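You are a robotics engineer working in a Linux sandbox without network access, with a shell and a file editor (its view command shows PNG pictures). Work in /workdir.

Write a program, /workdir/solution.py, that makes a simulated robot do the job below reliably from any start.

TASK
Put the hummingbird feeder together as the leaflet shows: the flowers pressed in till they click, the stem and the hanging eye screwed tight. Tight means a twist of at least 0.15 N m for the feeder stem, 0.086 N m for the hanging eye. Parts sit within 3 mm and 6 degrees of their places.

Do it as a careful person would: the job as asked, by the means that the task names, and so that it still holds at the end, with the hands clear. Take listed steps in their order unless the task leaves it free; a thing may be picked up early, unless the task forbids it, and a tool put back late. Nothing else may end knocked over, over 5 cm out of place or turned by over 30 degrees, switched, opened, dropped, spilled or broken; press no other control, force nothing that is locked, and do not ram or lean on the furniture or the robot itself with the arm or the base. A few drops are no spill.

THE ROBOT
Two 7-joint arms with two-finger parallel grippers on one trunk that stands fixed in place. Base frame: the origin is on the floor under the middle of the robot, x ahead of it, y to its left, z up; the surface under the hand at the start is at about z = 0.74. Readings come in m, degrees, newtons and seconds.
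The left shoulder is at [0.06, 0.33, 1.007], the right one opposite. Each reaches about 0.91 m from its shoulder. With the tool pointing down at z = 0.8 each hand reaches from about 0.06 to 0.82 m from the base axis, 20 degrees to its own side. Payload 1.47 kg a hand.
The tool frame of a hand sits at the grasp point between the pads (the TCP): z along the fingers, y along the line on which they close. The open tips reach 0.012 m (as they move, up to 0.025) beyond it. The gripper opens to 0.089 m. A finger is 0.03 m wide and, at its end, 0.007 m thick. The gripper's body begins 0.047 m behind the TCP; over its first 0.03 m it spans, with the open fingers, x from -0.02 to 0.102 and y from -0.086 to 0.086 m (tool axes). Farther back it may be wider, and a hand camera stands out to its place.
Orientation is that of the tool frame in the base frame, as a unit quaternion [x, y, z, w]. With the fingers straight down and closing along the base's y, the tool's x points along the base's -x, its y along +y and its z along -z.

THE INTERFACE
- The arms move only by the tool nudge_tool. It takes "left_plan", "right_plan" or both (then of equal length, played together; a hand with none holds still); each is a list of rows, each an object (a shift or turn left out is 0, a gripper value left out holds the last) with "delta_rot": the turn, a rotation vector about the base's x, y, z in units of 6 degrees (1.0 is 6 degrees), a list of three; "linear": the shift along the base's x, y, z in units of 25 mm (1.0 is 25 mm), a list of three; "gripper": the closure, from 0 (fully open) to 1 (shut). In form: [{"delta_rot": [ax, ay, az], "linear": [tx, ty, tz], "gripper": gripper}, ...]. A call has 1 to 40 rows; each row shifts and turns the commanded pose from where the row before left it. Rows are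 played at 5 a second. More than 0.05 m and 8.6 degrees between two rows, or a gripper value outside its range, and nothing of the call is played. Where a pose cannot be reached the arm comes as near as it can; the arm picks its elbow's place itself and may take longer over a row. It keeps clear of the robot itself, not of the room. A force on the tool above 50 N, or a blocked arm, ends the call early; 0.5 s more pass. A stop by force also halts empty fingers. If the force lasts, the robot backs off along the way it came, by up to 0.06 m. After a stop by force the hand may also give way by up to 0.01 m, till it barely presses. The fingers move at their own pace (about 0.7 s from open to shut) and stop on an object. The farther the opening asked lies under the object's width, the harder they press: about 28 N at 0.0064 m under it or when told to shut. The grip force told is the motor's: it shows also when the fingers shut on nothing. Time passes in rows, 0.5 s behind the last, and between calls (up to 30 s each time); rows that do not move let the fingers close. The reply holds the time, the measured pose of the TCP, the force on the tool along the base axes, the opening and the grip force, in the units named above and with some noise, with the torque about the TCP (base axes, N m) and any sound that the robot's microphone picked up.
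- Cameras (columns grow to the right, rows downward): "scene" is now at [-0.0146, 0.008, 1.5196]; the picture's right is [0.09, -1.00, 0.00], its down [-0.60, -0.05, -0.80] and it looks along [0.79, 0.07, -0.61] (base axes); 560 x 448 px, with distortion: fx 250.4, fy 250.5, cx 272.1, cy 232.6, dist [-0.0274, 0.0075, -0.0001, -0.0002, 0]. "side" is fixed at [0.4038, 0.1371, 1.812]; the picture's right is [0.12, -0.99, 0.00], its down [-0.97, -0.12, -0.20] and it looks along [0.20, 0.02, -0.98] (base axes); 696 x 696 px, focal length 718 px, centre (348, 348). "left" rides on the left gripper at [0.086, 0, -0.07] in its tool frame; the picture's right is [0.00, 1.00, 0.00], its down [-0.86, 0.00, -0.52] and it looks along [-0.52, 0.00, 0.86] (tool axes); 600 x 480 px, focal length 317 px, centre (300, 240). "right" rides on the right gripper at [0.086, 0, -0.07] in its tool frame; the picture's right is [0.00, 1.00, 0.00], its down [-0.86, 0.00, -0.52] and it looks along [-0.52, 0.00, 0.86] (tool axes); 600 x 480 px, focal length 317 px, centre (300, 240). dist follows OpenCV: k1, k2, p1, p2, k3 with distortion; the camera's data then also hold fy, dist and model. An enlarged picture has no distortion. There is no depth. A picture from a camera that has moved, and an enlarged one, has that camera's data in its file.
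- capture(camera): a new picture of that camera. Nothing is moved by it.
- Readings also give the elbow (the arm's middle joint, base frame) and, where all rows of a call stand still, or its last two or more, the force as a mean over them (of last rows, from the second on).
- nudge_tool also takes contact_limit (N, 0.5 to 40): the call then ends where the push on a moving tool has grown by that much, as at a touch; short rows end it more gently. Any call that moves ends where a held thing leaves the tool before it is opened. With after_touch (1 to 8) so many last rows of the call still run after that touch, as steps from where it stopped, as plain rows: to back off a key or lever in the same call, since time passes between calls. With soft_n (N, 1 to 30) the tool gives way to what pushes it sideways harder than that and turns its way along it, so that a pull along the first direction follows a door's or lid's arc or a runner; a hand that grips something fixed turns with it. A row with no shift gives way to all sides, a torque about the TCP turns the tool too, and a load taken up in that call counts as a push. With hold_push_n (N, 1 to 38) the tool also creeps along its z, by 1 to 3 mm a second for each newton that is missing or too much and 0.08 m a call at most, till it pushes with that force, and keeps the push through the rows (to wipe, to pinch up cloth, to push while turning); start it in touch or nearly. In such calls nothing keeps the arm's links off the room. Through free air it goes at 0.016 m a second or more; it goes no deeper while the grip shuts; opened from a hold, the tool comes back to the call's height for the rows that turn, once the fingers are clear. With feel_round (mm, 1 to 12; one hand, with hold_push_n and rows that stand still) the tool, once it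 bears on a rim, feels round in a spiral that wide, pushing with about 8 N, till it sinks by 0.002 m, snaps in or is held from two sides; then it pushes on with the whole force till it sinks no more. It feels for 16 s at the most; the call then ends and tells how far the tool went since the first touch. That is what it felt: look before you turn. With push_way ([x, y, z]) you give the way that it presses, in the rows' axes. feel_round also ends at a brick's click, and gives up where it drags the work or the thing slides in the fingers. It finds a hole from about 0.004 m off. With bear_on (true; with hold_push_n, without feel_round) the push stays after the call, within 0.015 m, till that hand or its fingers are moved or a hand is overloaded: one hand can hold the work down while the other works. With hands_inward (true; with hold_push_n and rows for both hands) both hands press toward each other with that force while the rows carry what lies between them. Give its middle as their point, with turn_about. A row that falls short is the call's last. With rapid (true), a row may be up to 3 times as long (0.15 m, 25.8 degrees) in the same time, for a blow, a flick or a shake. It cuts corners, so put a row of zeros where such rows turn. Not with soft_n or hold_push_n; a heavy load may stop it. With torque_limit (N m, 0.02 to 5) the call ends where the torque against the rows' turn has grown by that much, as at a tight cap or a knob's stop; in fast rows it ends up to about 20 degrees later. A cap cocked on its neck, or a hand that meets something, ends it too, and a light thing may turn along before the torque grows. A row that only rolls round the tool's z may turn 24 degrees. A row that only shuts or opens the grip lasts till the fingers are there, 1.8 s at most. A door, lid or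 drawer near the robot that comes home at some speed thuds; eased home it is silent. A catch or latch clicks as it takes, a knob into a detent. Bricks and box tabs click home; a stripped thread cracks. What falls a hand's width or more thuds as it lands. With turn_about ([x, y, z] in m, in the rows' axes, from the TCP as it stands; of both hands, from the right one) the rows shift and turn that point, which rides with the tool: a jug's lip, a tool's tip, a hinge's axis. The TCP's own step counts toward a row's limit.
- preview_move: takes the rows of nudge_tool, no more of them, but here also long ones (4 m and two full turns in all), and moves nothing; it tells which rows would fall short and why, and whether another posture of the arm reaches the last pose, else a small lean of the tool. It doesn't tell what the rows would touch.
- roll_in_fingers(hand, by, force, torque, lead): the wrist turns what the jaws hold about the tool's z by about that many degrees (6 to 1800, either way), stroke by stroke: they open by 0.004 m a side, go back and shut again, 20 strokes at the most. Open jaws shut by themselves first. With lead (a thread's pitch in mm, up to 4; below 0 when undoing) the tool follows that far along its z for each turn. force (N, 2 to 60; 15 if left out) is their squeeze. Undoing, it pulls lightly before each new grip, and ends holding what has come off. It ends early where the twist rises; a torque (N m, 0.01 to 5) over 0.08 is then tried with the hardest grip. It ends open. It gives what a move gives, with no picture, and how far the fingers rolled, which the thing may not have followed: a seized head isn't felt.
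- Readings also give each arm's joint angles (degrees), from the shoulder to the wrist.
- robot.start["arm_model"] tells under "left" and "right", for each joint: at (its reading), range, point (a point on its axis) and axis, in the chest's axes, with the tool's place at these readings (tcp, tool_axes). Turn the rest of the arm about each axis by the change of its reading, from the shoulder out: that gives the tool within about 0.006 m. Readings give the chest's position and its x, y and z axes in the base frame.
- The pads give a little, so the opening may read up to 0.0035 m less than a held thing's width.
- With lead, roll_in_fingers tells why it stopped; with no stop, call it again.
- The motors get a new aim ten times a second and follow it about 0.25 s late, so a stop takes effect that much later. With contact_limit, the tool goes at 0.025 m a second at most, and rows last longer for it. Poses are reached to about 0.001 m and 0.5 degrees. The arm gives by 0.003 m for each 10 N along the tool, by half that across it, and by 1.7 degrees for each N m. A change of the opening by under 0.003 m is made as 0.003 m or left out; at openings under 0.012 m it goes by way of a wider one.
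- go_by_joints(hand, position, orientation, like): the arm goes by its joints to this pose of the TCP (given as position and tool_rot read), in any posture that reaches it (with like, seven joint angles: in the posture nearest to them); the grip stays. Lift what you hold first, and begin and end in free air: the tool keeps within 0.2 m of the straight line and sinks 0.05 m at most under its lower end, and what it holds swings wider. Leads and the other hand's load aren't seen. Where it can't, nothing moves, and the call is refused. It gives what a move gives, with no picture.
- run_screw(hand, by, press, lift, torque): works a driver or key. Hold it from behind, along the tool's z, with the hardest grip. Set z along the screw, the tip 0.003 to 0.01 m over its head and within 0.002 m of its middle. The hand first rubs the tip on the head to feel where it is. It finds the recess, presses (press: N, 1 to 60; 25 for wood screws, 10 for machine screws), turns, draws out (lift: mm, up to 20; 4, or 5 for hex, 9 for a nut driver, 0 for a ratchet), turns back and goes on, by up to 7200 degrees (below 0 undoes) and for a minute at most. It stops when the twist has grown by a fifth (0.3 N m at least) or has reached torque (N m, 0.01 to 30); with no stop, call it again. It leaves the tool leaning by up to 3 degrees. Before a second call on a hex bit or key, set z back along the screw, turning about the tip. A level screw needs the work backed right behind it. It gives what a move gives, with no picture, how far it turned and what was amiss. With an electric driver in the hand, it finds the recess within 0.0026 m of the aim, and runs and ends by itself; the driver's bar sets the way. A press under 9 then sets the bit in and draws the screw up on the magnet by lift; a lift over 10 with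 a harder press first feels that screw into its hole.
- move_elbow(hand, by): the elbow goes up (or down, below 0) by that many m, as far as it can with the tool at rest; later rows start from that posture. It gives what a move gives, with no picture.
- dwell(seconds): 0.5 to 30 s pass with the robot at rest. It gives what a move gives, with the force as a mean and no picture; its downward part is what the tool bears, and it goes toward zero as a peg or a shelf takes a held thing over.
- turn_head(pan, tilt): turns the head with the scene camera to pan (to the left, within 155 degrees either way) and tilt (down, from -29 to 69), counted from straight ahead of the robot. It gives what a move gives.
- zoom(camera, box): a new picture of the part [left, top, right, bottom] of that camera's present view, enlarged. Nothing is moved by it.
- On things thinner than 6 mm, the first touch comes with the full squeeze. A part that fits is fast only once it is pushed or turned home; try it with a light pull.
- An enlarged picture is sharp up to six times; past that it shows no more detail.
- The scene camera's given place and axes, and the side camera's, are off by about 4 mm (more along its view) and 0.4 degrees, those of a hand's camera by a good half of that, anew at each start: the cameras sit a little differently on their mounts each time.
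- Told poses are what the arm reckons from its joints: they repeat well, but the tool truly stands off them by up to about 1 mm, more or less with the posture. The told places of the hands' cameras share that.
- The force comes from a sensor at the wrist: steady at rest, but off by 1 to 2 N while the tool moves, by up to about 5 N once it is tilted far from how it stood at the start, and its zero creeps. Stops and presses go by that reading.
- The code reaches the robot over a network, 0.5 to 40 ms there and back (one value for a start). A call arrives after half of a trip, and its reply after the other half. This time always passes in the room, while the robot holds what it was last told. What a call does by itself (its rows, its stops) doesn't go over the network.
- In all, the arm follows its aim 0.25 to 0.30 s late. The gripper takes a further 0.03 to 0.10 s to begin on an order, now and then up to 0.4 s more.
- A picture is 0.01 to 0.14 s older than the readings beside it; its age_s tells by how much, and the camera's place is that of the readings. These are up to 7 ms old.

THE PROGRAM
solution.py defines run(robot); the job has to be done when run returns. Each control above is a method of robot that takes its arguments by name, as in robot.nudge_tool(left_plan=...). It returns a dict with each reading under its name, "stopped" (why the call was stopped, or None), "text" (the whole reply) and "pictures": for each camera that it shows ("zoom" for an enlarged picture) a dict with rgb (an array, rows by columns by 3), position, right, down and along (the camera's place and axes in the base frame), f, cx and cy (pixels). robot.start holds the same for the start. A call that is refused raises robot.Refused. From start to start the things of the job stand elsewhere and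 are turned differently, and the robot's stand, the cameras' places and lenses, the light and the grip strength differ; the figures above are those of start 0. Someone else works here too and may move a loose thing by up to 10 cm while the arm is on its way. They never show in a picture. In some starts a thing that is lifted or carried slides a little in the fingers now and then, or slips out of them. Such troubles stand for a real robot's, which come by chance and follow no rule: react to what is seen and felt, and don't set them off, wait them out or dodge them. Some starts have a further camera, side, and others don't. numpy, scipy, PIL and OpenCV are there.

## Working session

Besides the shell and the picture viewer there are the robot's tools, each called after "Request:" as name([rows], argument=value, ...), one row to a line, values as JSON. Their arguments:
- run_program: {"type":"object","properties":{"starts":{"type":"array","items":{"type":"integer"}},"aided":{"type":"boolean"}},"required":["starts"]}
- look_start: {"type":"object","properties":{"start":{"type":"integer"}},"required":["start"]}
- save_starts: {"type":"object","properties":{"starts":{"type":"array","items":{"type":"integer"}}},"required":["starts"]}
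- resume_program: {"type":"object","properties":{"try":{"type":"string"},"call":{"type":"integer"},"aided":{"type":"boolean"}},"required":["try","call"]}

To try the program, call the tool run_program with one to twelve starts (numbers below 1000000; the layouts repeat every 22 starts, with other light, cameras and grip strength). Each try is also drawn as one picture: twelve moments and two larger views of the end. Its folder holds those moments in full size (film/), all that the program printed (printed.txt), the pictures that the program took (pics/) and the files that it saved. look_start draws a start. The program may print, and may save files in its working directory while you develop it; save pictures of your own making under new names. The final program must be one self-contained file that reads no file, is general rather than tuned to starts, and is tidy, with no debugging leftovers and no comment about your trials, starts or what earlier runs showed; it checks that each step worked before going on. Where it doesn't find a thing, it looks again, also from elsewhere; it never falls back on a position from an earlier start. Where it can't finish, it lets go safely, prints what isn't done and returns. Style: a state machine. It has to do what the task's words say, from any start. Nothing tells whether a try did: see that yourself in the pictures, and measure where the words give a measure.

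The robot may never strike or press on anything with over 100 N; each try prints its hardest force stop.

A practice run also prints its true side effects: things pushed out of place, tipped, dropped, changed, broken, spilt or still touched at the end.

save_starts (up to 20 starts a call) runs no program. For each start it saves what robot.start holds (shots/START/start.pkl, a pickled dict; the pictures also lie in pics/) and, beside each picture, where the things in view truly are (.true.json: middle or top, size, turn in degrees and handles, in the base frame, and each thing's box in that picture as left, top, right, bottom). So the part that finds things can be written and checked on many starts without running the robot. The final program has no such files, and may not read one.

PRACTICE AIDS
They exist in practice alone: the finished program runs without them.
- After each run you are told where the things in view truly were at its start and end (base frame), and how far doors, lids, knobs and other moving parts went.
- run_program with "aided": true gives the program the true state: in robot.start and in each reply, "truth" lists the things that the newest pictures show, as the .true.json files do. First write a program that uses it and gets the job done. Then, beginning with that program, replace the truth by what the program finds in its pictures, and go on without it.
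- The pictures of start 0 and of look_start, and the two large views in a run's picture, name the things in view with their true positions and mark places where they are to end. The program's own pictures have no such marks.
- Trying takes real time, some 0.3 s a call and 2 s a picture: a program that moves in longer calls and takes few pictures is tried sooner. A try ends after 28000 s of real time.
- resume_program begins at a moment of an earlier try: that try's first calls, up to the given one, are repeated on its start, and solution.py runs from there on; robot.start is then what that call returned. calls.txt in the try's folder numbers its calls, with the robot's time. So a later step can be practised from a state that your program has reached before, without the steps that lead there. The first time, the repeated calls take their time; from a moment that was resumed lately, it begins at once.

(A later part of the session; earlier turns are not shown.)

```bash
cd /workdir && cat dev/plan.py; cat dev/hooks.py
```

```text
# ---------------------------------------------------------------- Planning a move

LEANS = range(-64, 65, 4)
MOST_LEAN = 76
NEARLY_UPRIGHT = 6


@dataclass(eq=False)
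class Move:
    """One part's way from where it is to its seat, or (with no seat) to a better place on the table."""
    kind: Kind
    hold: Hold
    arm: Arm
    part: Part
    grip: Pose
    goal: Pose
    seat: Part = None

    @property
    def hover(self):
        """The grip, raised till the fingertips are clear of the part."""
        tips = self.grip.place(hand_points(self.hold.span))[:, 2].min()
        return self.grip.moved(UP * (self.part.corners[:, 2].max() - tips + 16 * MM))


def holding(held, foot, yaw, tilt=0.0):
    """The hand's pose that has the held part's foot at that point and its axis so far from upright."""
    x, y, z = FLIP @ held.axes[:, 2]
    lean = np.degrees(np.arctan2(x, z))
    pose = Pose(foot, yaw, lean - np.sign(lean) * tilt, np.degrees(np.arctan(y / z)) if z > 0.5 else 0.0)
    return pose.moved(-pose.axes @ held.at)


def on_end(tilt):
    return min(tilt, 180 - tilt) < NEARLY_UPRIGHT


def overhang(hold, part, tilt):
    """How far the fingertips may reach below the hold when the part rests with this tilt."""
    up = turn_z(bearing(part.axes[2])) @ turn_y(tilt) @ UP
    above = hold.height * up[2] - float(np.min(part.shape.corners @ up))
    return round(min(above - 1.8 * MM, hold.room) if on_end(tilt) else min(above - 0.8 * MM, 20 * MM), 4)


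@lru_cache(maxsize=None)
def spot_on_pad(*limits):
    """The best place (off the middle, back from the tip) of the hold on a pad, given pairs of lean and overhang."""
    aside, back = np.mgrid[-12:12.1:0.5, 1.5:15:0.25] * MM
    purchase = (15 * MM - np.abs(aside)) * back
    for lean, allowed in limits:
        sin, cos = np.sin(np.radians(lean)), np.cos(np.radians(lean))
        purchase *= back * cos + 15 * MM * abs(sin) + aside * sin <= allowed + 1e-6
    best = np.argmax(purchase)
    return (aside.flat[best], back.flat[best]) if purchase.any() else None


def ease(arm, pose, raised, gap, relief):
    """The cost of working at a pose: low when it is well within reach, roomy and not twisted; inf when impossible."""
    reach = min(arm.spare_reach(pose), arm.spare_reach(pose.moved(UP * raised)))
    if reach < 0 or abs(pose.lean) > MOST_LEAN or sum(map(pose.near, arm.failed)) > 1:
        return np.inf
    points = pose.place(hand_points(gap))
    tight = sum(relief.clearance(points, margin * MM) < -0.5 * MM for margin in (3, 6, 9, 15))
    if tight == 4 or not arm.forearm_clears(pose, relief):
        return np.inf
    twisted = abs(pose.yaw - arm.heading(pose.at) - arm.habit)
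    return abs(pose.lean) + 0.03 * twisted + 5 * tight ** 2 + 600 * max(0, 0.015 - reach)


def grip_yaws(arm, kind, part, to_seat):
    """The hand's yaws at which it can shut on the part, each with a cost for being askew."""
    heading = arm.heading(part.at)
    if not on_end(part.tilt):
        yaws = [(bearing(part.axes[:, 2]) + turn, 0) for turn in (0, 180)]
    elif kind is EYE and to_seat:
        yaws = [(part.yaw + turn, 0) for turn in (0, 180)]
    elif kind is EYE:
        yaws = [(part.yaw + turn + askew, 2 * abs(askew)) for turn in range(0, 360, 90) for askew in range(-24, 25, 12)]
    else:
        yaws = [(heading + turn, 0) for turn in range(-YAW_RANGE, YAW_RANGE + 1, 15)]
    return [(heading + wrap(yaw - heading), cost) for yaw, cost in yaws if abs(wrap(yaw - heading)) < YAW_RANGE + 1]


def grips(arms, kind, hold, part, end_tilt, to_seat, relief):
    """The ways (cost, arm, pose) to take the part so that it can be put down with that tilt, the easiest first.

    A part that lies hemmed in may be taken with the very fingertips, but only to be put down on the table.
    """
    found = {}
    now, later = overhang(hold, part, part.tilt), overhang(hold, part, end_tilt)
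    raised = part.corners[:, 2].max() - part.place(UP * hold.height)[2] + now + 16 * MM
    for arm in arms:
        for (yaw, askew), lean in product(grip_yaws(arm, kind, part, to_seat), LEANS):
            grip = Pose(part.place(UP * hold.height), yaw, lean)
            end_lean = round(holding(part.seen_from(grip), grip.at, yaw, end_tilt).lean)
            spot = spot_on_pad((lean, now), (end_lean, later))
            if spot and abs(end_lean) <= (kind.lean + 3 if to_seat else MOST_LEAN):
                grip = grip.moved(-grip.axes @ [spot[0], 0, tip_reach(hold.span) - spot[1]])
                cost = ease(arm, grip, raised, hold.gap, relief)
                if cost == np.inf and abs(lean) <= 8 and not to_seat and not on_end(part.tilt):
                    lift = -relief.clearance(grip.place(hand_points(hold.gap)), 3 * MM)
                    grip = grip.moved(UP * np.clip(lift, 0, spot[1] + 2 * MM))
                    cost = ease(arm, grip, raised, hold.gap, relief) + 100 + 10 * abs(lean)
                cost += abs(end_lean) / 2 + askew
                if cost < found.get((arm, lean, end_lean), [np.inf])[0]:
                    found[arm, lean, end_lean] = cost, arm, grip
    return sorted(found.values(), key=first)


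def seat_goals(arm, kind, hold, held, seats, relief):
    for seat in seats:
        for turn in [90] if kind.twist else range(-90, 91, 15):
            goal = holding(held, seat.at, arm.heading(seat.at) + turn)
            yield ease(arm, goal, TABLE + kind.entry + 20 * MM - seat.at[2], hold.gap, relief), goal, seat


def table_goals(arm, left, kind, hold, held, tilt, spots, relief):
    """Ways to put the held part down with that tilt so that the left hand takes it well afterwards."""
    lean = abs(holding(held, CORNER, 0, tilt).lean)
    in_reach = ((cost, at) for cost, at in spots if arm.spare_reach(Pose(at + UP * 0.06, arm.heading(at), lean)) > 0)
    for awkward, spot in islice(in_reach, 16):
        for turn in range(-YAW_RANGE, YAW_RANGE + 1, 30):
            goal = holding(held, spot, arm.heading(spot) + turn, tilt)
            part = held.carried_by(goal)
            goal = goal.moved(np.r_[(spot - part.middle)[:2], TABLE - part.corners[:, 2].min()])
            cost = ease(arm, goal, 40 * MM, hold.gap, relief) + awkward
            if tilt:
                cost += 60 * part.axes[:, 2] @ toward(left.heading(spot))
            elif kind is EYE and cost < np.inf:
                cost += min(ease(left, Pose(spot + UP * hold.height, yaw), 40 * MM, hold.gap, relief)
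                            for yaw, _ in grip_yaws(left, kind, held.carried_by(goal), True))
            yield cost, goal, None


def free_spots(part, table, relief):
    """Spots on the table where the left hand could take the part easily, with their costs, the best first."""
    room = distance_within(table & (relief.heights < TABLE + MM))[::10, ::10].ravel()
    room -= np.linalg.norm((part.corners - part.middle)[:, :2], axis=1).max()
    spots = GRID[::10, ::10].reshape(-1, 3)
    near = np.linalg.norm((spots - SHOULDER["left"])[:, :2], axis=1) < (0.685 if part.tilt < NEARLY_UPRIGHT else 0.62)
    costs = 100 * np.linalg.norm(spots - part.at, axis=1) - 600 * np.minimum(room, 0.05)
    good = grown(table, -45 * MM)[cells(spots)] & (room > 12 * MM) & near
    return sorted(zip(costs[good], spots[good]), key=first)


def plan_move(arms, kind, part, relief, seats=(), table=None):
    """Plans the part's move to one of the seats or, given the table, to a better place on it; None if there is none."""
    def moves(tilt):
        for effort, arm, grip in grips(arms, kind, hold, part, tilt, bool(seats), relief):
            held = part.seen_from(grip)
            goals = (seat_goals(arm, kind, hold, held, seats, relief) if seats
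                     else table_goals(arm, arms[0], kind, hold, held, tilt, spots, relief))
            cost, goal, seat = min(goals, key=first, default=(np.inf, None, None))
            if cost < np.inf:
                yield effort + cost, Move(kind, hold, arm, part, grip, goal, seat)

    hold, spots = kind.hold_for(part), None if seats else free_spots(part, table, relief)
    for tilt in [0] if seats else [tilt for tilt in kind.tilts if tilt < max(part.tilt + 25, 50)]:
        for _, move in sorted(islice(moves(tilt), 10), key=first):
            if move.arm.can_follow([move.hover, move.grip, move.hover, move.goal.moved(UP * 20 * MM), move.goal]):
                return move
    return None


def plan_nudge(arms, part, shifts, table, relief):
    """How the shut fingertips can shift the part into the open, from behind or else from on top; None if they cannot.

    Gives an arm, its pose, the shift, and whether the fingertips are on top.
    """
    body, with_part = part.corners, Relief(relief.heights, [part])
    free = table & (relief.heights < body[:, 2].min() + 3 * MM)
    room = (np.minimum(distance_within(free), 0.035) - 4 * np.minimum(distance_within(~free), 0.1)
            + np.minimum(distance_within(table), 0.1))
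    crest = body[body[:, 2] > body[:, 2].max() - 1.5 * MM]
    top, outermost = crest.mean(axis=0), crest[np.argmax(room[cells(crest)])]

    def cost(shift):
        far = min(apart(part.middle + shift, shoulder) for shoulder in SHOULDER.values())
        return max(far, 0.66) / 3 - room[cells(body + np.linspace(0, 1, 6)[:, None, None] * shift)].mean()

    def touches(ranked):
        for shift, height in product(ranked[:6], (part.middle[2], top[2] - 5 * MM)):
            behind = np.min((body - part.middle) @ unit(shift)) - 14 * MM
            yield np.r_[part.middle[:2], height] + behind * unit(shift), 1.3 * shift, False
        rolls = part.shape is STEM.shape and not on_end(part.tilt)
        follows = [shift for shift in ranked if not rolls or abs(unit(shift) @ part.axes[:, 2]) > 0.8]
        yield from product((top, (top + 2 * outermost) / 3), follows[:6], [True])

    for spot, shift, on_top in touches(sorted(shifts, key=cost)):
        ways = []
        for arm, turn, lean in product(arms, range(-90, 91, 30), LEANS[::2]):
            pose = Pose(spot, arm.heading(spot) + turn, lean)
            pose = pose.moved(-pose.axes @ [-13 * MM * np.sign(lean), 0, tip_reach(0) - MM])
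            effort = ease(arm, pose, 20 * MM, 0, relief if on_top else with_part)
            ways.append((effort + ease(arm, pose.moved(shift), 20 * MM, 0, relief), arm, pose))
        effort, arm, pose = min(ways, key=first)
        if effort < np.inf:
            return arm, pose, shift, on_top
    return None


def viewpoints(arms, spot, distance, relief, asides=(0.0,)):
    """An arm, and poses side by side from which its camera sees the spot from that distance."""
    found = []
    for arm, turn, lean in product(arms, range(-90, 91, 30), range(0, 61, 10)):
        pose = Pose(spot, arm.heading(spot) + turn, lean)
        poses = [pose.moved(-pose.axes @ (CAMERA + distance * SIGHT + [0, aside, 0])) for aside in asides]
        if all(arm.spare_reach(one) > 5 * MM and arm.has_room(one, hand_points(FULL_GAP), relief) for one in poses):
            hidden = sum(relief.clearance(np.linspace(spot, one.place(CAMERA), 30)[2:], 3 * MM) < 0 for one in poses)
            cost = lean + abs(turn - arm.habit) / 10 + 30 * hidden + 20 * apart(spot, SHOULDER[arm.side])
            found.append((cost, arm, poses))
    if not found:
        raise Setback("no hand can look at that place")
    return min(found, key=first)[1:]


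def feeder_room(table, relief):
    """For each cell of the table, how much room the feeder would have with its middle there."""
    return np.minimum(distance_within(table & (relief.heights < TABLE + MM)) - 0.085,
                      distance_within(relief.heights < TABLE + COVER.seat - 5 * MM) - 0.11)


def better_place(at, table, relief, avoid=None):
    """Where the feeder could be slid to: in easy reach of the left hand and clear of other things, above all avoid."""
    room = feeder_room(table, relief)

    def cost(spot):
        way = room[cells(np.linspace(at, spot, 20))]
        if way.min() < min(way[0] - 2 * MM, 6 * MM):
            return np.inf
        crowding = 0 if avoid is None else max(0, 0.19 - apart(spot, avoid))
        return (apart(spot, at) + 10 * max(0, apart(spot, SHOULDER["left"]) - 0.61) + 5 * crowding
                - 3 * min(way[-1], 0.04))

    return min([at, *(at + shift for k in range(2, 17) for shift in circle(0.01 * k, 36))], key=cost)


import pickle, sys, time, traceback
np.set_printoptions(precision=4,suppress=True,linewidth=250)
class Logged:
    me=None
    def __init__(s, robot):
        s._r = robot; s.start = dict(robot.start); s.Refused = robot.Refused; s.log = []; s.n = 0; s.truth=[]; s.t=0; s.tag=None; Logged.me=s
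    def __getattr__(s, name):
        def f(**k):
            fr = sys._getframe(1); st = []
            while fr and len(st) < 8: st.append(fr.f_code.co_name); fr = fr.f_back
            r = getattr(s._r, name)(**k); s.n += 1; s.t=r.get('t',s.t)
            if r.get('truth'): s.truth=r['truth']
            e = {a: b for a, b in r.items() if a != 'pictures'}
            e.update(call=name, args=k, stack=st, n=s.n, tag=s.tag)
            s.log.append(e)
            return r
        return f
    def save(s): pickle.dump(s.log, open('log.pkl', 'wb'))
def fmt(x):
    if isinstance(x,(float,np.floating)): return f'{x:.3f}' if abs(x)<2 else f'{x:.1f}'
    if isinstance(x,np.ndarray): return '['+' '.join(f'{v:.4f}' if .4<np.abs(x).max()<1.1 and x.size==3 and .7<x[2]<1.1 else f'{v:.2f}' if np.abs(x).max()>.1 else f'{v:.3f}' for v in x.ravel())+']'
    if isinstance(x,Pose): return f'<{fmt(x.at)} y{x.yaw:.0f} l{x.lean:.0f}>'
    if isinstance(x,(list,tuple)): return '('+' '.join(fmt(v) for v in x)+')'
    return str(x)
def note(*a):
    L=Logged.me
    if len(a)==1 and a[0].isupper(): L.tag=a[0]; print(f'{a[0]} n={L.n} t={L.t:.0f}')
    else: print('    ',*[fmt(x) for x in a])
def versus(part,name):
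    ts=[t for t in Logged.me.truth if t['name'].endswith(name.split()[-1])]
    if not ts: return ''
    c=part.corners; mid=(c.min(0)+c.max(0))/2
    t=min(ts,key=lambda t:apart(t['centre'],mid)); ref=part.at if part.tilt<4 else mid
    return f"vs[{(ref[0]-t['centre'][0])*1e3:.1f} {(ref[1]-t['centre'][1])*1e3:.1f} {(c[:,2].min()-t['foot_top_z'][0])*1e3:.1f} tilt {part.tilt:.0f}/{t['tilt']}]"
def experiment(r): Job(r).run()
def run(robot):
    r=Logged(robot)
    try: experiment(r)
    except SystemExit: pass
    except Exception: print(traceback.format_exc())
    finally: r.save()
    print(' '*2500)
FITS=[]
_align=align; _look=Arm.look
def describe(p):
    for n,s in [(k.name,k.shape) for k in STEPS]+[('BOWL',BOWL),('CONE',CONE),('POST',POST),('HOLE',HOLE),('ROD',ROD)]:
        if p.shape is s: return (n,p.at,p.axes)
    return ((p.shape.tint,p.shape.bodies),p.at,p.axes)
def align(pictures,part,slack,others=(),search=8*MM):
    out=_align(pictures,part,slack,others,search)
    if Logged.me.tag!='STUDY':
        fr=sys._getframe(1)
        while fr.f_code.co_name in('<genexpr>','align_best'): fr=fr.f_back
        FITS.append(dict(n=[p.n for p in pictures],eye=[p.eye for p in pictures],part=describe(part),out=describe(out[0]),q=out[1],slack=slack,search=search,others=[describe(o) for o in others],tag=Logged.me.tag,by=fr.f_code.co_name))
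    return out
def look(s,*a):
    p=_look(s,*a); p.n=Logged.me.n; return p
Arm.look=look
_save=Logged.save
Logged.save=lambda s:(_save(s),pickle.dump(FITS,open('fits.pkl','wb')))

SNAPS={}
_survey=Job.survey
def survey(j):
    L=Logged.me; f=j.feeder
    SNAPS[L.n]=dict(feeder=f and (f.frame.at,f.frame.axes,[describe(p) for p in f.fitted],f.measured),head=j.head.offset.copy(),cams=[a.camera_offset for a in j.arms])
    return _survey(j)
Job.survey=survey
_save2=Logged.save
def save(s):
    _save2(s); st={k:v for k,v in s.start.items() if k not in('pictures','truth','text')}
    st['pictures']={c:dict(p,rgb=p['rgb'].shape) for c,p in s.start['pictures'].items()}
    pickle.dump((st,SNAPS),open('snaps.pkl','wb'))
Logged.save=save
def restored(r,blob):
    import base64
    st,sn=pickle.loads(base64.b64decode(blob)); now={k:v for k,v in r.start.items() if k!='pictures'}
    for p in st['pictures'].values(): p['rgb']=np.zeros(p['rgb'],np.uint8)
    r.start=st; j=Job(r); j.arms[0].readings.update({k:v for k,v in r.log[0].items() if k.startswith(('left_','right_'))})
    j.head.offset=sn['head']
    for a,c in zip(j.arms,sn['cams']): a.camera_offset=c
    if sn['feeder']:
        at,axes,fitted,measured=sn['feeder']; j.feeder=Feeder(at); j.feeder.frame.axes=axes; j.feeder.measured=measured
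        j.feeder.fitted=[Part(next(k.shape for k in STEPS if k.name==n),a,x) for n,a,x in fitted]
    j.ground=np.full(GRID.shape[:2],TABLE+.11,np.float32)
    return j
```

```bash
cd /workdir && head -300 dev/job.py
```

```text
# ---------------------------------------------------------------- The job

class State(Enum):
    SURVEY = auto()
    CHOOSE = auto()
    LOCATE = auto()
    SEARCH = auto()
    STUDY = auto()
    DRAW = auto()
    NUDGE = auto()
    APPROACH = auto()
    GRIP = auto()
    SET_DOWN = auto()
    AIM = auto()
    INSERT = auto()
    PRESS = auto()
    SCREW = auto()
    RELEASE = auto()
    CHECK = auto()
    RECOVER = auto()
    DONE = auto()
    STUCK = auto()


SETBACKS_PER_STEP = 14
STATES_PER_STEP = 250
STATES_PER_STEP = 130  #D
FEEDER_RANGE = 0.655
LOOKOUTS = [np.array([x, y, TABLE]) for x in (0.62, 0.84) for y in (0.1, -0.15, 0.38)]
HABITS = (0, 0, 60, -60, 100, -100)
PECKS = ([np.zeros(3)], [np.zeros(3), *circle(1.5 * MM, 6)], [np.zeros(3), *circle(1.5 * MM, 6), *circle(3 * MM, 11)])
LIGHTLY = 3


class Job:
    """The state machine. Each state is the method of its name and returns the next state.

    loose are the parts known to lie about, strays the places where a missing one may be, and suspect the place where
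    the part in work was left in doubt. held is that part in the hand's frame, fast whether it has been fastened.
    """

    def __init__(self, robot):
        readings = dict(robot.start)
        self.head, self.troubles = Head(robot), (Setback, robot.Refused, ValueError, cv2.error)
        self.arms = [Arm(robot, readings, side) for side in ("left", "right")]
        self.ground, self.table = np.full(GRID.shape[:2], TABLE + 0.11, np.float32), None
        self.feeder, self.loose, self.strays, self.lookouts = None, [], [], []
        self.move = self.held = self.depth_error = self.suspect = self.hindered = self.sighted = None
        self.aims, self.fast, self.drawn, self.studied = 0, False, False, False

    def run(self):
        state, step, states, setbacks = State.SURVEY, 0, 0, 0
        while state not in (State.DONE, State.STUCK):
            if len(STEPS) - len(self.steps_left) > step:
                step, states, setbacks = step + 1, 0, 0
            for arm in self.arms:
                arm.habit = HABITS[setbacks % len(HABITS)]
            note(state.name)  #D
            try:
                state, states = getattr(self, state.name.lower())(), states + 1
            except self.troubles as trouble:
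                print(f"Setback in {state.name}: {trouble}")
                if state in (State.APPROACH, State.GRIP):
                    self.move.arm.failed.append(self.move.grip)
                state, setbacks = State.RECOVER, setbacks + 1
            if setbacks > SETBACKS_PER_STEP or states > STATES_PER_STEP:
                state = State.STUCK
        if state is State.STUCK:
            self.let_go()
        print("Not done: " + ", ".join(kind.name for kind in self.steps_left) if self.steps_left
              else "The feeder is assembled.")

    # ------------------------------------------------------------ What is known

    @property
    def steps_left(self):
        return STEPS[len(self.feeder.fitted) if self.feeder else 0:]

    @property
    def kind(self):
        return self.steps_left[0]

    @property
    def things(self):
        return self.loose + (self.feeder.parts if self.feeder else [])

    def relief(self, without=None):
        return Relief(self.ground, [part for part in self.things if part is not without])

    def loose_of(self, kind):
        return [part for part in self.loose if part.shape is kind.shape]

    def missing(self, kind):
        return self.steps_left.count(kind) - len(self.loose_of(kind))

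    def take_stock(self, view):
        """Notes the loose parts that stand upright in the view, and patches that may be the next part, fallen over."""
        view.explain(self.things, 7.5 * MM)
        on_block = np.abs(self.ground - TABLE - BLOCK_HEIGHT) < MM
        for kind in (COVER, MOAT, FLOWER, STEM, EYE, SEAL):
            height, region = (TABLE + BLOCK_HEIGHT - COVER_TOP, on_block) if kind is FLOWER else (TABLE, self.table)
            for _ in range(self.missing(kind)):
                part = view.find(kind.shape, height, region)
                if part and not (kind is self.kind and view.overlap(part.middle, self.suspect)):
                    self.loose.append(part)
        if self.steps_left:
            shape, relief = self.kind.shape, self.relief()
            least = 0.2 * np.prod(np.sort(np.ptp(shape.corners, axis=0))[:2]) / CELL ** 2
            spots = [relief.meets(view, blob.mean(axis=0), 12 * MM) for blob in blobs(view.unexplained[shape.tint])
                     if len(blob) > least]
            self.strays += [spot for spot in spots if grown(self.table, -15 * MM)[cells(spot)]][:4]
        note('stock', len(self.loose), min([getattr(p, 'likeness', 1) for p in self.loose] + [1.0]), self.strays)  #D

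    def sight_feeder(self, view):
        """Looks for the feeder in the view; where it is not as known, it has to be measured anew."""
        if self.feeder and self.feeder.fitted:
            seen = view.find(COVER.shape, TABLE + COVER.seat, self.table)
        else:
            seen = view.find(CONE, TABLE, self.table)
        if seen and not self.feeder:
            self.feeder = Feeder(seen.at)
        elif seen and apart(seen.at, self.feeder.at) > 6 * MM:
            self.feeder.move_to(seen.at)
            self.feeder.measured = False
        return seen and seen.at

    def measure_feeder(self, arm):
        feeder = self.feeder
        if feeder.fitted:
            feeder.measure_cover(arm.look(feeder.part(COVER).corners, 10 * MM), arm.fingers)
        else:
            for shape, doubt in ((CONE, 14 * MM), (POST, 2 * MM)):
                part = replace(feeder.frame, shape=shape)
                picture = arm.look(part.corners, 2 * doubt + 2 * MM)
                guesses = [part, *map(part.moved, circle(doubt, 6))]
                part, support = align_best([picture], guesses, (8, 8, 0, 0, 0, 0), [arm.fingers], doubt + 2 * MM)
                note('basin', part.at, support)  #D
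                if support < SOUND_FIT:
                    raise Setback("the basin's post is not where it was")
                feeder.move_to(part.at)
        feeder.measured = True
        note('feeder', feeder.at, feeder.frame.yaw, versus(feeder.frame, 'basin'))  #D

    def squeezed(self, part):
        """The ovals that the rubber seal may be between the fingers; none for the other parts."""
        across, widths = self.move.arm.pose.axes[:, 1] @ part.axes, self.move.arm.gap + MM * np.arange(2)
        squeezes = [np.eye(3) - np.outer(across, across) * (1 - width / self.move.hold.span) for width in widths]
        return [replace(part, shape=Shape("rubber", SEAL.shape.bodies[0] @ squeeze))
                for squeeze in squeezes if self.move.kind is SEAL]

    def sense_held(self, picture):
        """Measures how the part sits in the fingers now, and tells whether it was seen there."""
        pose, fingers = self.move.arm.pose, [self.move.arm.fingers]
        was = self.held.carried_by(pose)
        part, support = align_best([picture], self.squeezed(was) or [was], snug(was), fingers, 6 * MM)
        note('held', (part.at - was.at) @ pose.axes / MM, support)  #D
        if support < GOOD_FIT or apart(part.at, was.at) > 1.6 * MM:
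            was = replace(was, shape=part.shape)
            part, support = align([picture], was, SLIDE, fingers, 10 * MM)
            if support < GOOD_FIT:
                pivot = was.place(UP * self.move.hold.height)
                swung = [was.turned(pivot, angle * pose.axes[:, 1]) for angle in range(-40, 41, 10)]
                part, support = max((part, support), align_best([picture], swung, ANY_POSE, fingers), key=second)
            if support < SOUND_FIT:
                return False
            part = part.moved(-pose.axes @ self.depth_error)
            note('slid', (part.at - was.at) @ pose.axes / MM, part.axes[:, 2] @ pose.axes - was.axes[:, 2] @ pose.axes, support)  #D
        self.held = part.seen_from(pose)
        note('held is', versus(part, self.move.kind.name))  #D
        return True

    def count_fitted(self, seat):
        self.feeder.fitted.append(seat.seen_from(self.feeder.frame))
        self.suspect, self.fast, self.drawn = None, False, False
        for arm in self.arms:
            arm.failed.clear()

    # ------------------------------------------------------------ Moving

    def is_holding(self):
        return self.held is not None and self.move.arm.grips_something()

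    def park(self, but=None):
        for arm in self.arms:
            if arm is not but:
                arm.park(self.relief())

    def go(self, arm, pose, gap):
        """Brings an empty hand to the pose, with the other one out of the way."""
        self.park(but=arm)
        if abs(arm.gap - gap) > 3 * MM:
            arm.open(gap)
        if arm.pose.near(pose):
            arm.follow([pose])
        else:
            arm.travel(pose, self.relief())
        if arm.camera_offset is None:
            arm.calibrate()
            arm.open(gap)

    def close_on(self, move):
        """Lowers the open hand from where it hovers and shuts it on the part."""
        arm, kind, span = move.arm, move.kind, move.hold.span
        arm.settle(np.r_[move.grip.at[:2], arm.at[2]])
        for limit in (4, 7):
            if arm.at[2] > move.grip.at[2] + 2 * MM:
                arm.shift(UP * (move.grip.at[2] - arm.at[2]), 4 * MM, 1, contact_limit=limit)
        if arm.at[2] > move.grip.at[2] + 3 * MM:
            raise Setback(f"the fingers met something on their way to the {kind.name}")
        arm.settle(move.grip.at)
        arm.open(span - 5 * MM if kind is SEAL else 0)
        note('gap', arm.gap, arm.reading('grip_force'), arm.reading('contact_force'))  #D
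        if not (arm.grips_something() and (0 if kind is EYE else span - 7 * MM) < arm.gap < span + 3 * MM):
            raise Setback(f"the fingers did not shut on the {kind.name}")

    def open_and_rise(self):
        arm, hold = self.move.arm, self.move.hold
        self.held = None
        arm.open(max(arm.gap, hold.span) + 8 * MM)
        rise = self.move.kind.shape.height - hold.height + hold.room + 20 * MM
        clear = arm.within_reach(arm.pose.moved(UP * rise))
        arm.shift(UP * 10 * MM, rest=1)
        arm.follow([clear], 0.015)

    def let_go(self):
        """Puts down what is held and takes the hands away."""
        def put_down():
            if self.recover() is State.SET_DOWN:
                self.set_down()

        for way_out in (put_down, put_down, self.park):
            try:
                way_out()
            except self.troubles as trouble:
                print(f"Setback in letting go: {trouble}")

    # ------------------------------------------------------------ States: finding and choosing

    def survey(self):
        self.move = self.hindered = None
        self.park()
        view = self.head.look()
        self.ground, self.table = view.ground()
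        self.loose, self.lookouts, self.studied = [], list(LOOKOUTS), False
        self.strays = [] if self.suspect is None else [self.suspect]
        self.sighted = self.sight_feeder(view)
        self.take_stock(view)
        return State.CHOOSE

    def choose(self):
        if not self.steps_left:
            return State.DONE
        if not self.feeder:
            return State.SEARCH
        kind, feeder, parts = self.kind, self.feeder, self.loose_of(self.kind)
        if not feeder.measured and not (kind is COVER and all(apart(part.at, feeder.at) < 0.15 for part in parts)):
            return State.SEARCH if self.sighted is None else State.LOCATE
        if self.missing(kind) and self.strays:
            return State.STUDY
        if not parts:
            return State.SEARCH
        if feeder.fitted and apart(feeder.at, SHOULDER["left"]) > FEEDER_RANGE and not self.drawn:
            return State.DRAW
        parts.sort(key=lambda part: apart(part.at, SHOULDER["left"]) - part.tilt)
        for part in parts:
            relief = self.relief(without=part)
            self.move = (feeder.measured and plan_move(self.arms, kind, part, relief, seats=feeder.seats(kind))
                         or plan_move(self.arms, kind, part, relief, table=self.table))
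            if self.move:
                note('move', kind.name, self.move.arm.side, self.move.grip, self.move.goal, bool(self.move.seat), part.seen_from(self.move.grip).carried_by(self.move.goal).tilt)  #D
                return State.APPROACH
        self.hindered, self.suspect = parts[0], parts[0].middle
        if not self.studied:
            return State.SURVEY
        beside = apart(self.suspect, feeder.at) < 0.17 and not feeder.carries(self.hindered)
        return State.DRAW if beside and feeder.fitted and not self.drawn else State.NUDGE

    def locate(self):
        """Measures the feeder from close by, which also tells how far off the head camera is."""
        top = max(part.corners[:, 2].max() for part in self.feeder.parts)
        arm, poses = viewpoints(self.arms[:1], np.r_[self.feeder.at[:2], top], 0.135, self.relief())
        self.go(arm, poses[0], FULL_GAP)
        self.measure_feeder(arm)
        if self.sighted is not None:
            self.head.offset[:2] += (self.feeder.at - self.sighted)[:2]
        note('head offset', self.head.offset)  #D
        return State.SURVEY

    def search(self):
        """Looks over the table with the hand cameras for what the head camera does not show."""
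        if not self.lookouts:
            found = self.feeder and self.feeder.measured
            raise Setback(f"the {self.kind.name if found else 'basin'} is nowhere to be seen")
        arm, poses = viewpoints(self.arms, self.lookouts.pop(0), 0.3, self.relief())
        self.go(arm, poses[0], FULL_GAP)
        view = Overhead([arm.look(GRID[::40, ::40].reshape(-1, 3), 0)])
        if not (self.feeder and self.feeder.measured) and self.sight_feeder(view) is not None:
            return State.LOCATE
```

```bash
cd /workdir && tail -n +301 dev/job.py; cat dev/sb.py
```

```text
        self.take_stock(view)
        return State.CHOOSE

    def study(self):
        """Finds out from two viewpoints whether a stray patch is the next part, and how it lies."""
        kind, spot, pictures = self.kind, self.strays.pop(0), []
        arm, poses = viewpoints(self.arms, spot, 0.28 if kind is COVER else 0.18, self.relief(), (-0.045, 0.045))
        for pose in poses:
            self.go(arm, pose, FULL_GAP)
            pictures.append(arm.look(spot[None], np.ptp(kind.shape.corners, axis=0).max() / 2 + 0.045))
        part, support = any_pose(pictures, kind, spot, self.things)
        note('study', spot, support, part and (part.at, part.tilt, bearing(part.axes[:, 2]), versus(part, kind.name)))  #D
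        self.suspect, self.studied = None, True
        if support < GOOD_FIT or any(apart(part.middle, other.middle) < 10 * MM for other in self.loose_of(kind)):
            return State.CHOOSE
        for seat in self.feeder.seats(kind):
            if self.fast and np.linalg.norm(part.at - seat.at) < 3 * MM and part.tilt < NEARLY_UPRIGHT:
                self.count_fitted(seat)
                return State.SURVEY
        self.loose.append(part)
        self.suspect = None if part.tilt < NEARLY_UPRIGHT else part.middle
        return State.CHOOSE

    def draw(self):
        """Slides the feeder to where the left hand reaches it better, or away from a part that it hinders."""
        kind = next(kind for kind in (MOAT, STEM, COVER) if kind not in self.steps_left)
        part, avoid, self.drawn = self.feeder.part(kind), self.hindered and self.hindered.middle, True
        shift = better_place(self.feeder.at, self.table, Relief(self.ground, self.loose), avoid) - self.feeder.at
        relief = Relief(self.ground, [thing for thing in self.things if thing.shape is not kind.shape])
        ways = grips(self.arms[:1], kind, kind.holds[0], part, 0, False, relief) if shift.any() else []
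        note('draw', shift)  #D
        if not ways:
            return State.CHOOSE
        _, arm, grip = ways[0]
        self.move = Move(kind, kind.holds[0], arm, part, grip, grip.moved(shift))
        self.go(arm, self.move.hover, self.move.hold.gap)
        self.close_on(self.move)
        self.feeder.measured = False
        arm.follow([self.move.goal], 6 * MM)
        self.feeder.move_to(self.feeder.at + shift)
        self.open_and_rise()
        self.measure_feeder(arm)
        return State.SURVEY

    def nudge(self):
        """Shifts a part that cannot be gripped as it lies into the open. If it lies on the feeder, that may follow."""
        part, shifts, self.drawn = self.hindered, circle(0.05, 24), False
        if self.feeder.carries(part):
            room = feeder_room(self.table, Relief(self.ground, [other for other in self.loose if other is not part]))
            shifts = shifts[room[cells(self.feeder.at + shifts)] > 0]
        plan = plan_nudge(self.arms, part, shifts, self.table, self.relief(without=part))
        if not plan:
            raise Setback(f"there is no way to take the {self.kind.name}")
        arm, pose, shift, on_top = plan
        note('nudge', arm.side, pose, shift, on_top)  #D
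        arm.failed.append(pose)
        self.go(arm, pose.moved(UP * 20 * MM), 0)
        touched = arm.shift(-UP * (27 if on_top else 20) * MM, 1.5 * MM, contact_limit=2.5)["stopped"]
        if not on_top:
            arm.shift(shift, 4 * MM, contact_limit=8)
        elif touched:
            arm.bear_down(5)
            arm.shift(shift, 3 * MM, hold_push_n=5, push_way=[0, 0, -1])
        note('nudged', (arm.at - pose.at) / MM, arm.reading('contact_force'))  #D
        self.suspect = self.suspect + (arm.at - pose.at) * [0.6, 0.6, 0]
        arm.shift(UP * 20 * MM, 4 * MM)
        return State.SURVEY

    # ------------------------------------------------------------ States: taking and carrying

    def approach(self):
        move, part, kind = self.move, self.move.part, self.move.kind
        self.go(move.arm, move.hover, move.hold.gap)
        self.suspect = part.middle
        picture = move.arm.look(part.corners, 14 * MM)
        guesses = spins_of(part) if part.tilt < NEARLY_UPRIGHT else [part]
        seen, support = align_best([picture], guesses, UPRIGHT, [move.arm.fingers], 12 * MM)
        note('look', (seen.middle - part.middle) / MM, support, versus(seen, kind.name))  #D
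        if support < (SOUND_FIT if self.studied else SURE_FIT):
            raise Setback(f"the {kind.name} is not as it was seen")
        self.loose[self.loose.index(part)] = move.part = seen
        turned = kind is EYE and abs(seen.axes[:, 0] @ part.axes[:, 1]) > 0.07
        move.grip = move.grip.moved(seen.middle - part.middle)
        if turned or apart(seen.middle, part.middle) > 6 * MM or move.arm.spare_reach(move.hover) < -2 * MM:
            return State.CHOOSE
        return State.GRIP

    def grip(self):
        move, arm, kind = self.move, self.move.arm, self.move.kind
        self.close_on(move)
        pose, fingers = arm.pose, [arm.fingers]
        off_centre = pose.axes[:, 1] @ (move.part.place(UP * move.hold.height) - pose.at)
        part = expected = move.part.moved(-off_centre * pose.axes[:, 1])
        picture = arm.look(part.corners, 8 * MM)
        guesses = self.squeezed(part) or (spins_of(part) if kind is FLOWER or part.tilt < NEARLY_UPRIGHT else [part])
        part, support = align_best([picture], guesses, snug(part), fingers, 5 * MM)
        if support < GOOD_FIT:
            part, support = align_best([picture], guesses, ANY_POSE, fingers, 6 * MM)
        note('gripped', part.seen_from(pose).at / MM, support, versus(part, kind.name))  #D
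        if support < GOOD_FIT and not move.seat and expected.tilt > NEARLY_UPRIGHT:
            part = expected
        elif support < SOUND_FIT:
            raise Setback(f"the {kind.name} is not between the fingers")
        self.depth_error = (align([picture], part, SLIDE, fingers, 2 * MM)[0].middle - part.middle) @ pose.axes
        note('bias', self.depth_error / MM)  #D
        self.held, self.aims, self.fast = part.seen_from(pose), 0, False
        self.loose.remove(move.part)
        if move.seat and apart(part.at, move.seat.at) < 4 * MM and part.at[2] < TABLE + kind.rest + 3 * MM:
            return self.fastening()
        self.suspect = None
        arm.follow([pose.moved(UP * 20 * MM)], 0.01)
        return State.AIM if move.seat else State.SET_DOWN

    def set_down(self):
        move, arm = self.move, self.move.arm
        planned = move.part.seen_from(move.grip).carried_by(move.goal)
        arm.travel(arm.within_reach(move.goal.moved(UP * 20 * MM)), self.relief(), self.held)
        if planned.tilt < NEARLY_UPRIGHT:
            self.sense_held(arm.look(self.held.carried_by(arm.pose).corners, 12 * MM))
            arm.follow([holding(self.held, planned.at + UP * 16 * MM, move.goal.yaw)])
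        above = self.held.carried_by(arm.pose).corners[:, 2].min() - planned.corners[:, 2].min()
        arm.shift(-UP * (above + 4 * MM), 2 * MM, contact_limit=2.5)
        note('set down', (self.held.carried_by(arm.pose).at - planned.at) / MM)  #D
        self.loose.append(planned)
        self.suspect = None if planned.tilt < NEARLY_UPRIGHT else planned.middle
        self.open_and_rise()
        return State.SURVEY

    def aim(self):
        """Holds the part just short of its seat, and measures both in one picture."""
        move, arm, kind, relief = self.move, self.move.arm, self.move.kind, self.relief()
        if self.aims == len(PECKS):
            raise Setback(f"the {kind.name} does not go in")
        back = 0 if kind is COVER else (move.hold.span / 2 + 2 * MM) * toward(move.goal.yaw)
        foot = np.r_[move.seat.at[:2], TABLE + max(kind.entry + 14 * MM, 0.09 * (kind is COVER))] - back
        arm.travel(arm.within_reach(holding(self.held, foot, move.goal.yaw)), relief, self.held)
        target = self.feeder.target(kind, move.seat)
        picture = arm.look(np.vstack([self.held.carried_by(arm.pose).corners, target.corners]), 10 * MM)
        if not self.sense_held(picture):
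            raise Setback(f"the {kind.name} is not to be seen in the fingers")
        if kind is not COVER:
            others = [arm.fingers, self.held.carried_by(arm.pose)]
            seen, support = align([picture], target, (5, 5, 0, 0, 0, 0), others, 8 * MM)
            note('target', (seen.at - target.at) / MM, support)  #D
            if support < SOUND_FIT:
                raise Setback(f"the place for the {kind.name} is not where it was")
            move.seat = move.seat.moved(seen.at - target.at)
            self.feeder.move_to(self.feeder.at + seen.at - target.at)
        home = holding(self.held, move.seat.at, move.goal.yaw)
        if abs(home.lean) > kind.lean + 15 or relief.clearance(home.place(hand_points(arm.gap)), 0) < -2 * MM:
            raise Setback(f"the {kind.name} has slid too far in the fingers")
        self.aims += 1
        return State.INSERT

    # ------------------------------------------------------------ States: fitting

    def insert(self):
        """Lowers the part into its seat; where it meets the rim instead, tries close beside."""
        move, arm, kind = self.move, self.move.arm, self.move.kind
        for aside in PECKS[self.aims - 1]:
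            above = holding(self.held, np.r_[move.seat.at[:2], TABLE + kind.entry + 4 * MM] + aside, move.goal.yaw)
            arm.follow([replace(above, at=np.r_[above.at[:2], arm.at[2]]), above], 0.01)
            arm.settle(above.at)
            rest = above.at[2] - 4 * MM - kind.entry + kind.rest
            for limit in (3, 6):
                reply = arm.shift(UP * (rest - 6 * MM - arm.at[2]), 2.5 * MM, contact_limit=limit)
                self.fast |= clicks(reply)
                note('down', aside / MM, (arm.at[2] - rest) / MM, arm.reading('contact_force'), bool(reply['stopped']), reply.get('heard'))  #D
                if not self.is_holding():
                    self.suspect = move.seat.middle
                    raise Setback(f"the {kind.name} has left the fingers")
                if not (reply["stopped"] or self.fast) and arm.at[2] < rest - 3 * MM:
                    raise Setback(f"the {kind.name} met nothing where the feeder should be")
                if arm.at[2] < rest + 3 * MM:
                    return self.fastening()
            arm.shift(UP * (above.at[2] - arm.at[2]), 5 * MM)
        return State.AIM

    def fastening(self):
        """Takes note that the part now sits on the feeder, and gives the state that fastens it."""
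        move, kind = self.move, self.move.kind
        move.part = self.held.carried_by(move.arm.pose)
        self.held, self.suspect = None, move.seat.middle
        self.fast |= kind is not FLOWER and not kind.twist
        return State.SCREW if kind.twist else State.PRESS if kind is FLOWER else State.RELEASE

    def press(self):
        for force in (18, 26, 36):
            if not self.fast:
                self.fast = clicks(self.move.arm.bear_down(force))
                note('press', force, self.fast, self.move.arm.reading('contact_force'), self.move.arm.at)  #D
        self.move.arm.bear_down(LIGHTLY)
        return State.RELEASE

    def screw(self):
        """Turns the part down in half turns about its own axis, then tightens it."""
        move, arm, kind = self.move, self.move.arm, self.move.kind
        axis = np.r_[move.part.at[:2], move.goal.at[2] + kind.rest - kind.seat]
        end, turned = arm.heading(axis) - 90, 0.0
        askew = apart(axis, arm.at) > 1.5 * MM or np.hypot(arm.pose.lean, arm.pose.bank) > 2
        note('axis', (axis - arm.at) / MM, arm.pose.lean, arm.pose.bank)  #D
        while turned < 2400:
            if askew or arm.pose.yaw < end + 30:
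                lower = min(turned / 360 * PITCH, kind.rest - kind.seat)
                fresh = Pose(axis - UP * lower, arm.pose.yaw + 180 * (arm.pose.yaw < end + 30))
                arm.open(move.hold.gap)
                if askew:
                    arm.follow([replace(fresh, yaw=arm.pose.yaw)], 4 * MM)
                arm.roll(fresh.yaw - arm.pose.yaw)
                arm.settle(fresh.at)
                arm.open(0)
                if not arm.grips_something():
                    raise Setback(f"the {kind.name} is no longer between the fingers")
            yaw, askew = arm.pose.yaw, False
            arm.play([row()] * 3, hold_push_n=LIGHTLY)
            stopped = arm.roll(end - yaw, 15, hold_push_n=LIGHTLY, torque_limit=0.065)["stopped"]
            note('stroke', turned + yaw - arm.pose.yaw, arm.at, arm.gap, arm.reading('contact_force'), arm.reading('torque'), bool(stopped))  #D
            if stopped and self.tighten():
                self.fast = True
                return State.RELEASE
            turned += max(yaw - arm.pose.yaw, 30)
        raise Setback(f"the {kind.name} does not get tight")

    def tighten(self):
        """Turns on by small steps, bearing down so that the basin cannot follow. Tells whether it is safely tight."""
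        arm, tight, twists = self.move.arm, self.move.kind.twist, [0.0]
        arm.bear_down(14)
        while len(twists) < 15 and twists[-1] < 1.6 * tight:
            arm.play([row(turn=-3 * UP), row(), row()])
            twists.append(float(arm.reading("torque")[2]))
        note('twists', twists, arm.reading('contact_force'))  #D
        arm.bear_down(LIGHTLY)
        return max(twists) >= 1.3 * tight

    def release(self):
        self.open_and_rise()
        return State.CHECK

    def check(self):
        """Counts the part as fitted only when it is seen in its seat."""
        move, arm, kind, feeder = self.move, self.move.arm, self.move.kind, self.feeder
        seat = min(feeder.seats(kind), key=lambda one: apart(one.at, move.seat.at)).seen_from(feeder.frame)
        feeder.fitted.append(seat)
        try:
            self.measure_feeder(arm)
        finally:
            feeder.fitted.remove(seat)
        seat = seat.carried_by(feeder.frame)
        part = feeder.target(kind, seat) if kind is COVER else seat
        others = [arm.fingers] + ([feeder.part(STEM)] if kind is SEAL else [])
        seen, support = align_best([arm.look(part.corners, 8 * MM)], spins_of(part), SEATED, others, 5 * MM)
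        note('check', (seen.at - part.at) / MM, support)  #D
        if support < SOUND_FIT or np.linalg.norm(seen.at - part.at) > (6 if self.fast else 2.8) * MM:
            raise Setback(f"the {kind.name} is not in its seat")
        self.count_fitted(seat)
        return State.SURVEY

    def recover(self):
        """Brings a held part back to where it was taken or, if that fails, puts it down right there; starts afresh."""
        move = self.move
        if self.feeder:
            self.feeder.measured = False
        if self.is_holding():
            if move.goal is not move.grip:
                move.goal, move.seat = move.grip, None
                return State.SET_DOWN
            move.arm.shift(UP * (TABLE - move.arm.at[2]), 4 * MM, contact_limit=4)
        if move:
            self.open_and_rise()
        return State.SURVEY


def run(robot):
    Job(robot).run()
# sb.py RUNPREFIX: one line for each step that had trouble
import sys,glob,re
for d in sorted(glob.glob(f'/workdir/runs/{sys.argv[1]}*')):
    print('==',d[14:]); st=''; toks=[]; bad=False; L=open(d+'/printed.txt').read().split('\n'); n0='0'
    def flush(end):
        global toks,bad,n0
        if bad or 'Not' in end: t=' '.join(toks); print(f' n{n0}-{st}',t if len(t)<700 else t[:450]+' ... '+t[-200:],'=>',end)
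        toks=[]; bad=False; n0=st
    for i,l in enumerate(L):
        l=l.strip(); m=re.match(r'([A-Z_]+) n=(\d+)',l)
        if m:
            st=m.group(2)
            if m.group(1) in('DRAW','NUDGE','SEARCH'): toks.append(m.group(1)+'@'+st)
        elif l.startswith('Setback'):
            bad=True
            if 'test drop' not in l: toks.append('!'+('SLIP' if 'left the tool' in l else re.sub(r'\b(the|is|in|it|was|to|on|their)\b ?','',l[11:]).replace(' ','_')[:34])+'@'+st)
        elif l.startswith('LANDED'): toks.append('['+re.sub(r'[()]|0(?=\.)','',l[7:l.index('feeder')]).strip()+']')
        elif l.startswith('DROP'): toks.append('DROP:'+l.split()[1])
        elif l.startswith('study'):
            m=re.search(r'\] ([\d.]+) .*tilt (\d+)/(\d+)',l); toks.append(f's{m.group(1)[1:4]}:{m.group(2)}/{m.group(3)}' if m else 's?')
        elif l.startswith('move'):
            m=re.search(r'(left|right) <.*? l(-?\d+)> <.*> (\w+) ([\d.]+)',l); t=f"{m.group(1)[0]}{m.group(2)}>"+('seat' if m.group(3)=='True' else f'{float(m.group(4)):.0f}')
            if not toks or toks[-1]!=t: toks.append(t)
        elif l.startswith('check') and not L[i+1].startswith('Setback'): flush('ok')
        elif re.match('Not done|The feeder|.*Error',l): flush(l[:60]); print('  ',l[:100]) if 'Not' not in l else 0
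```

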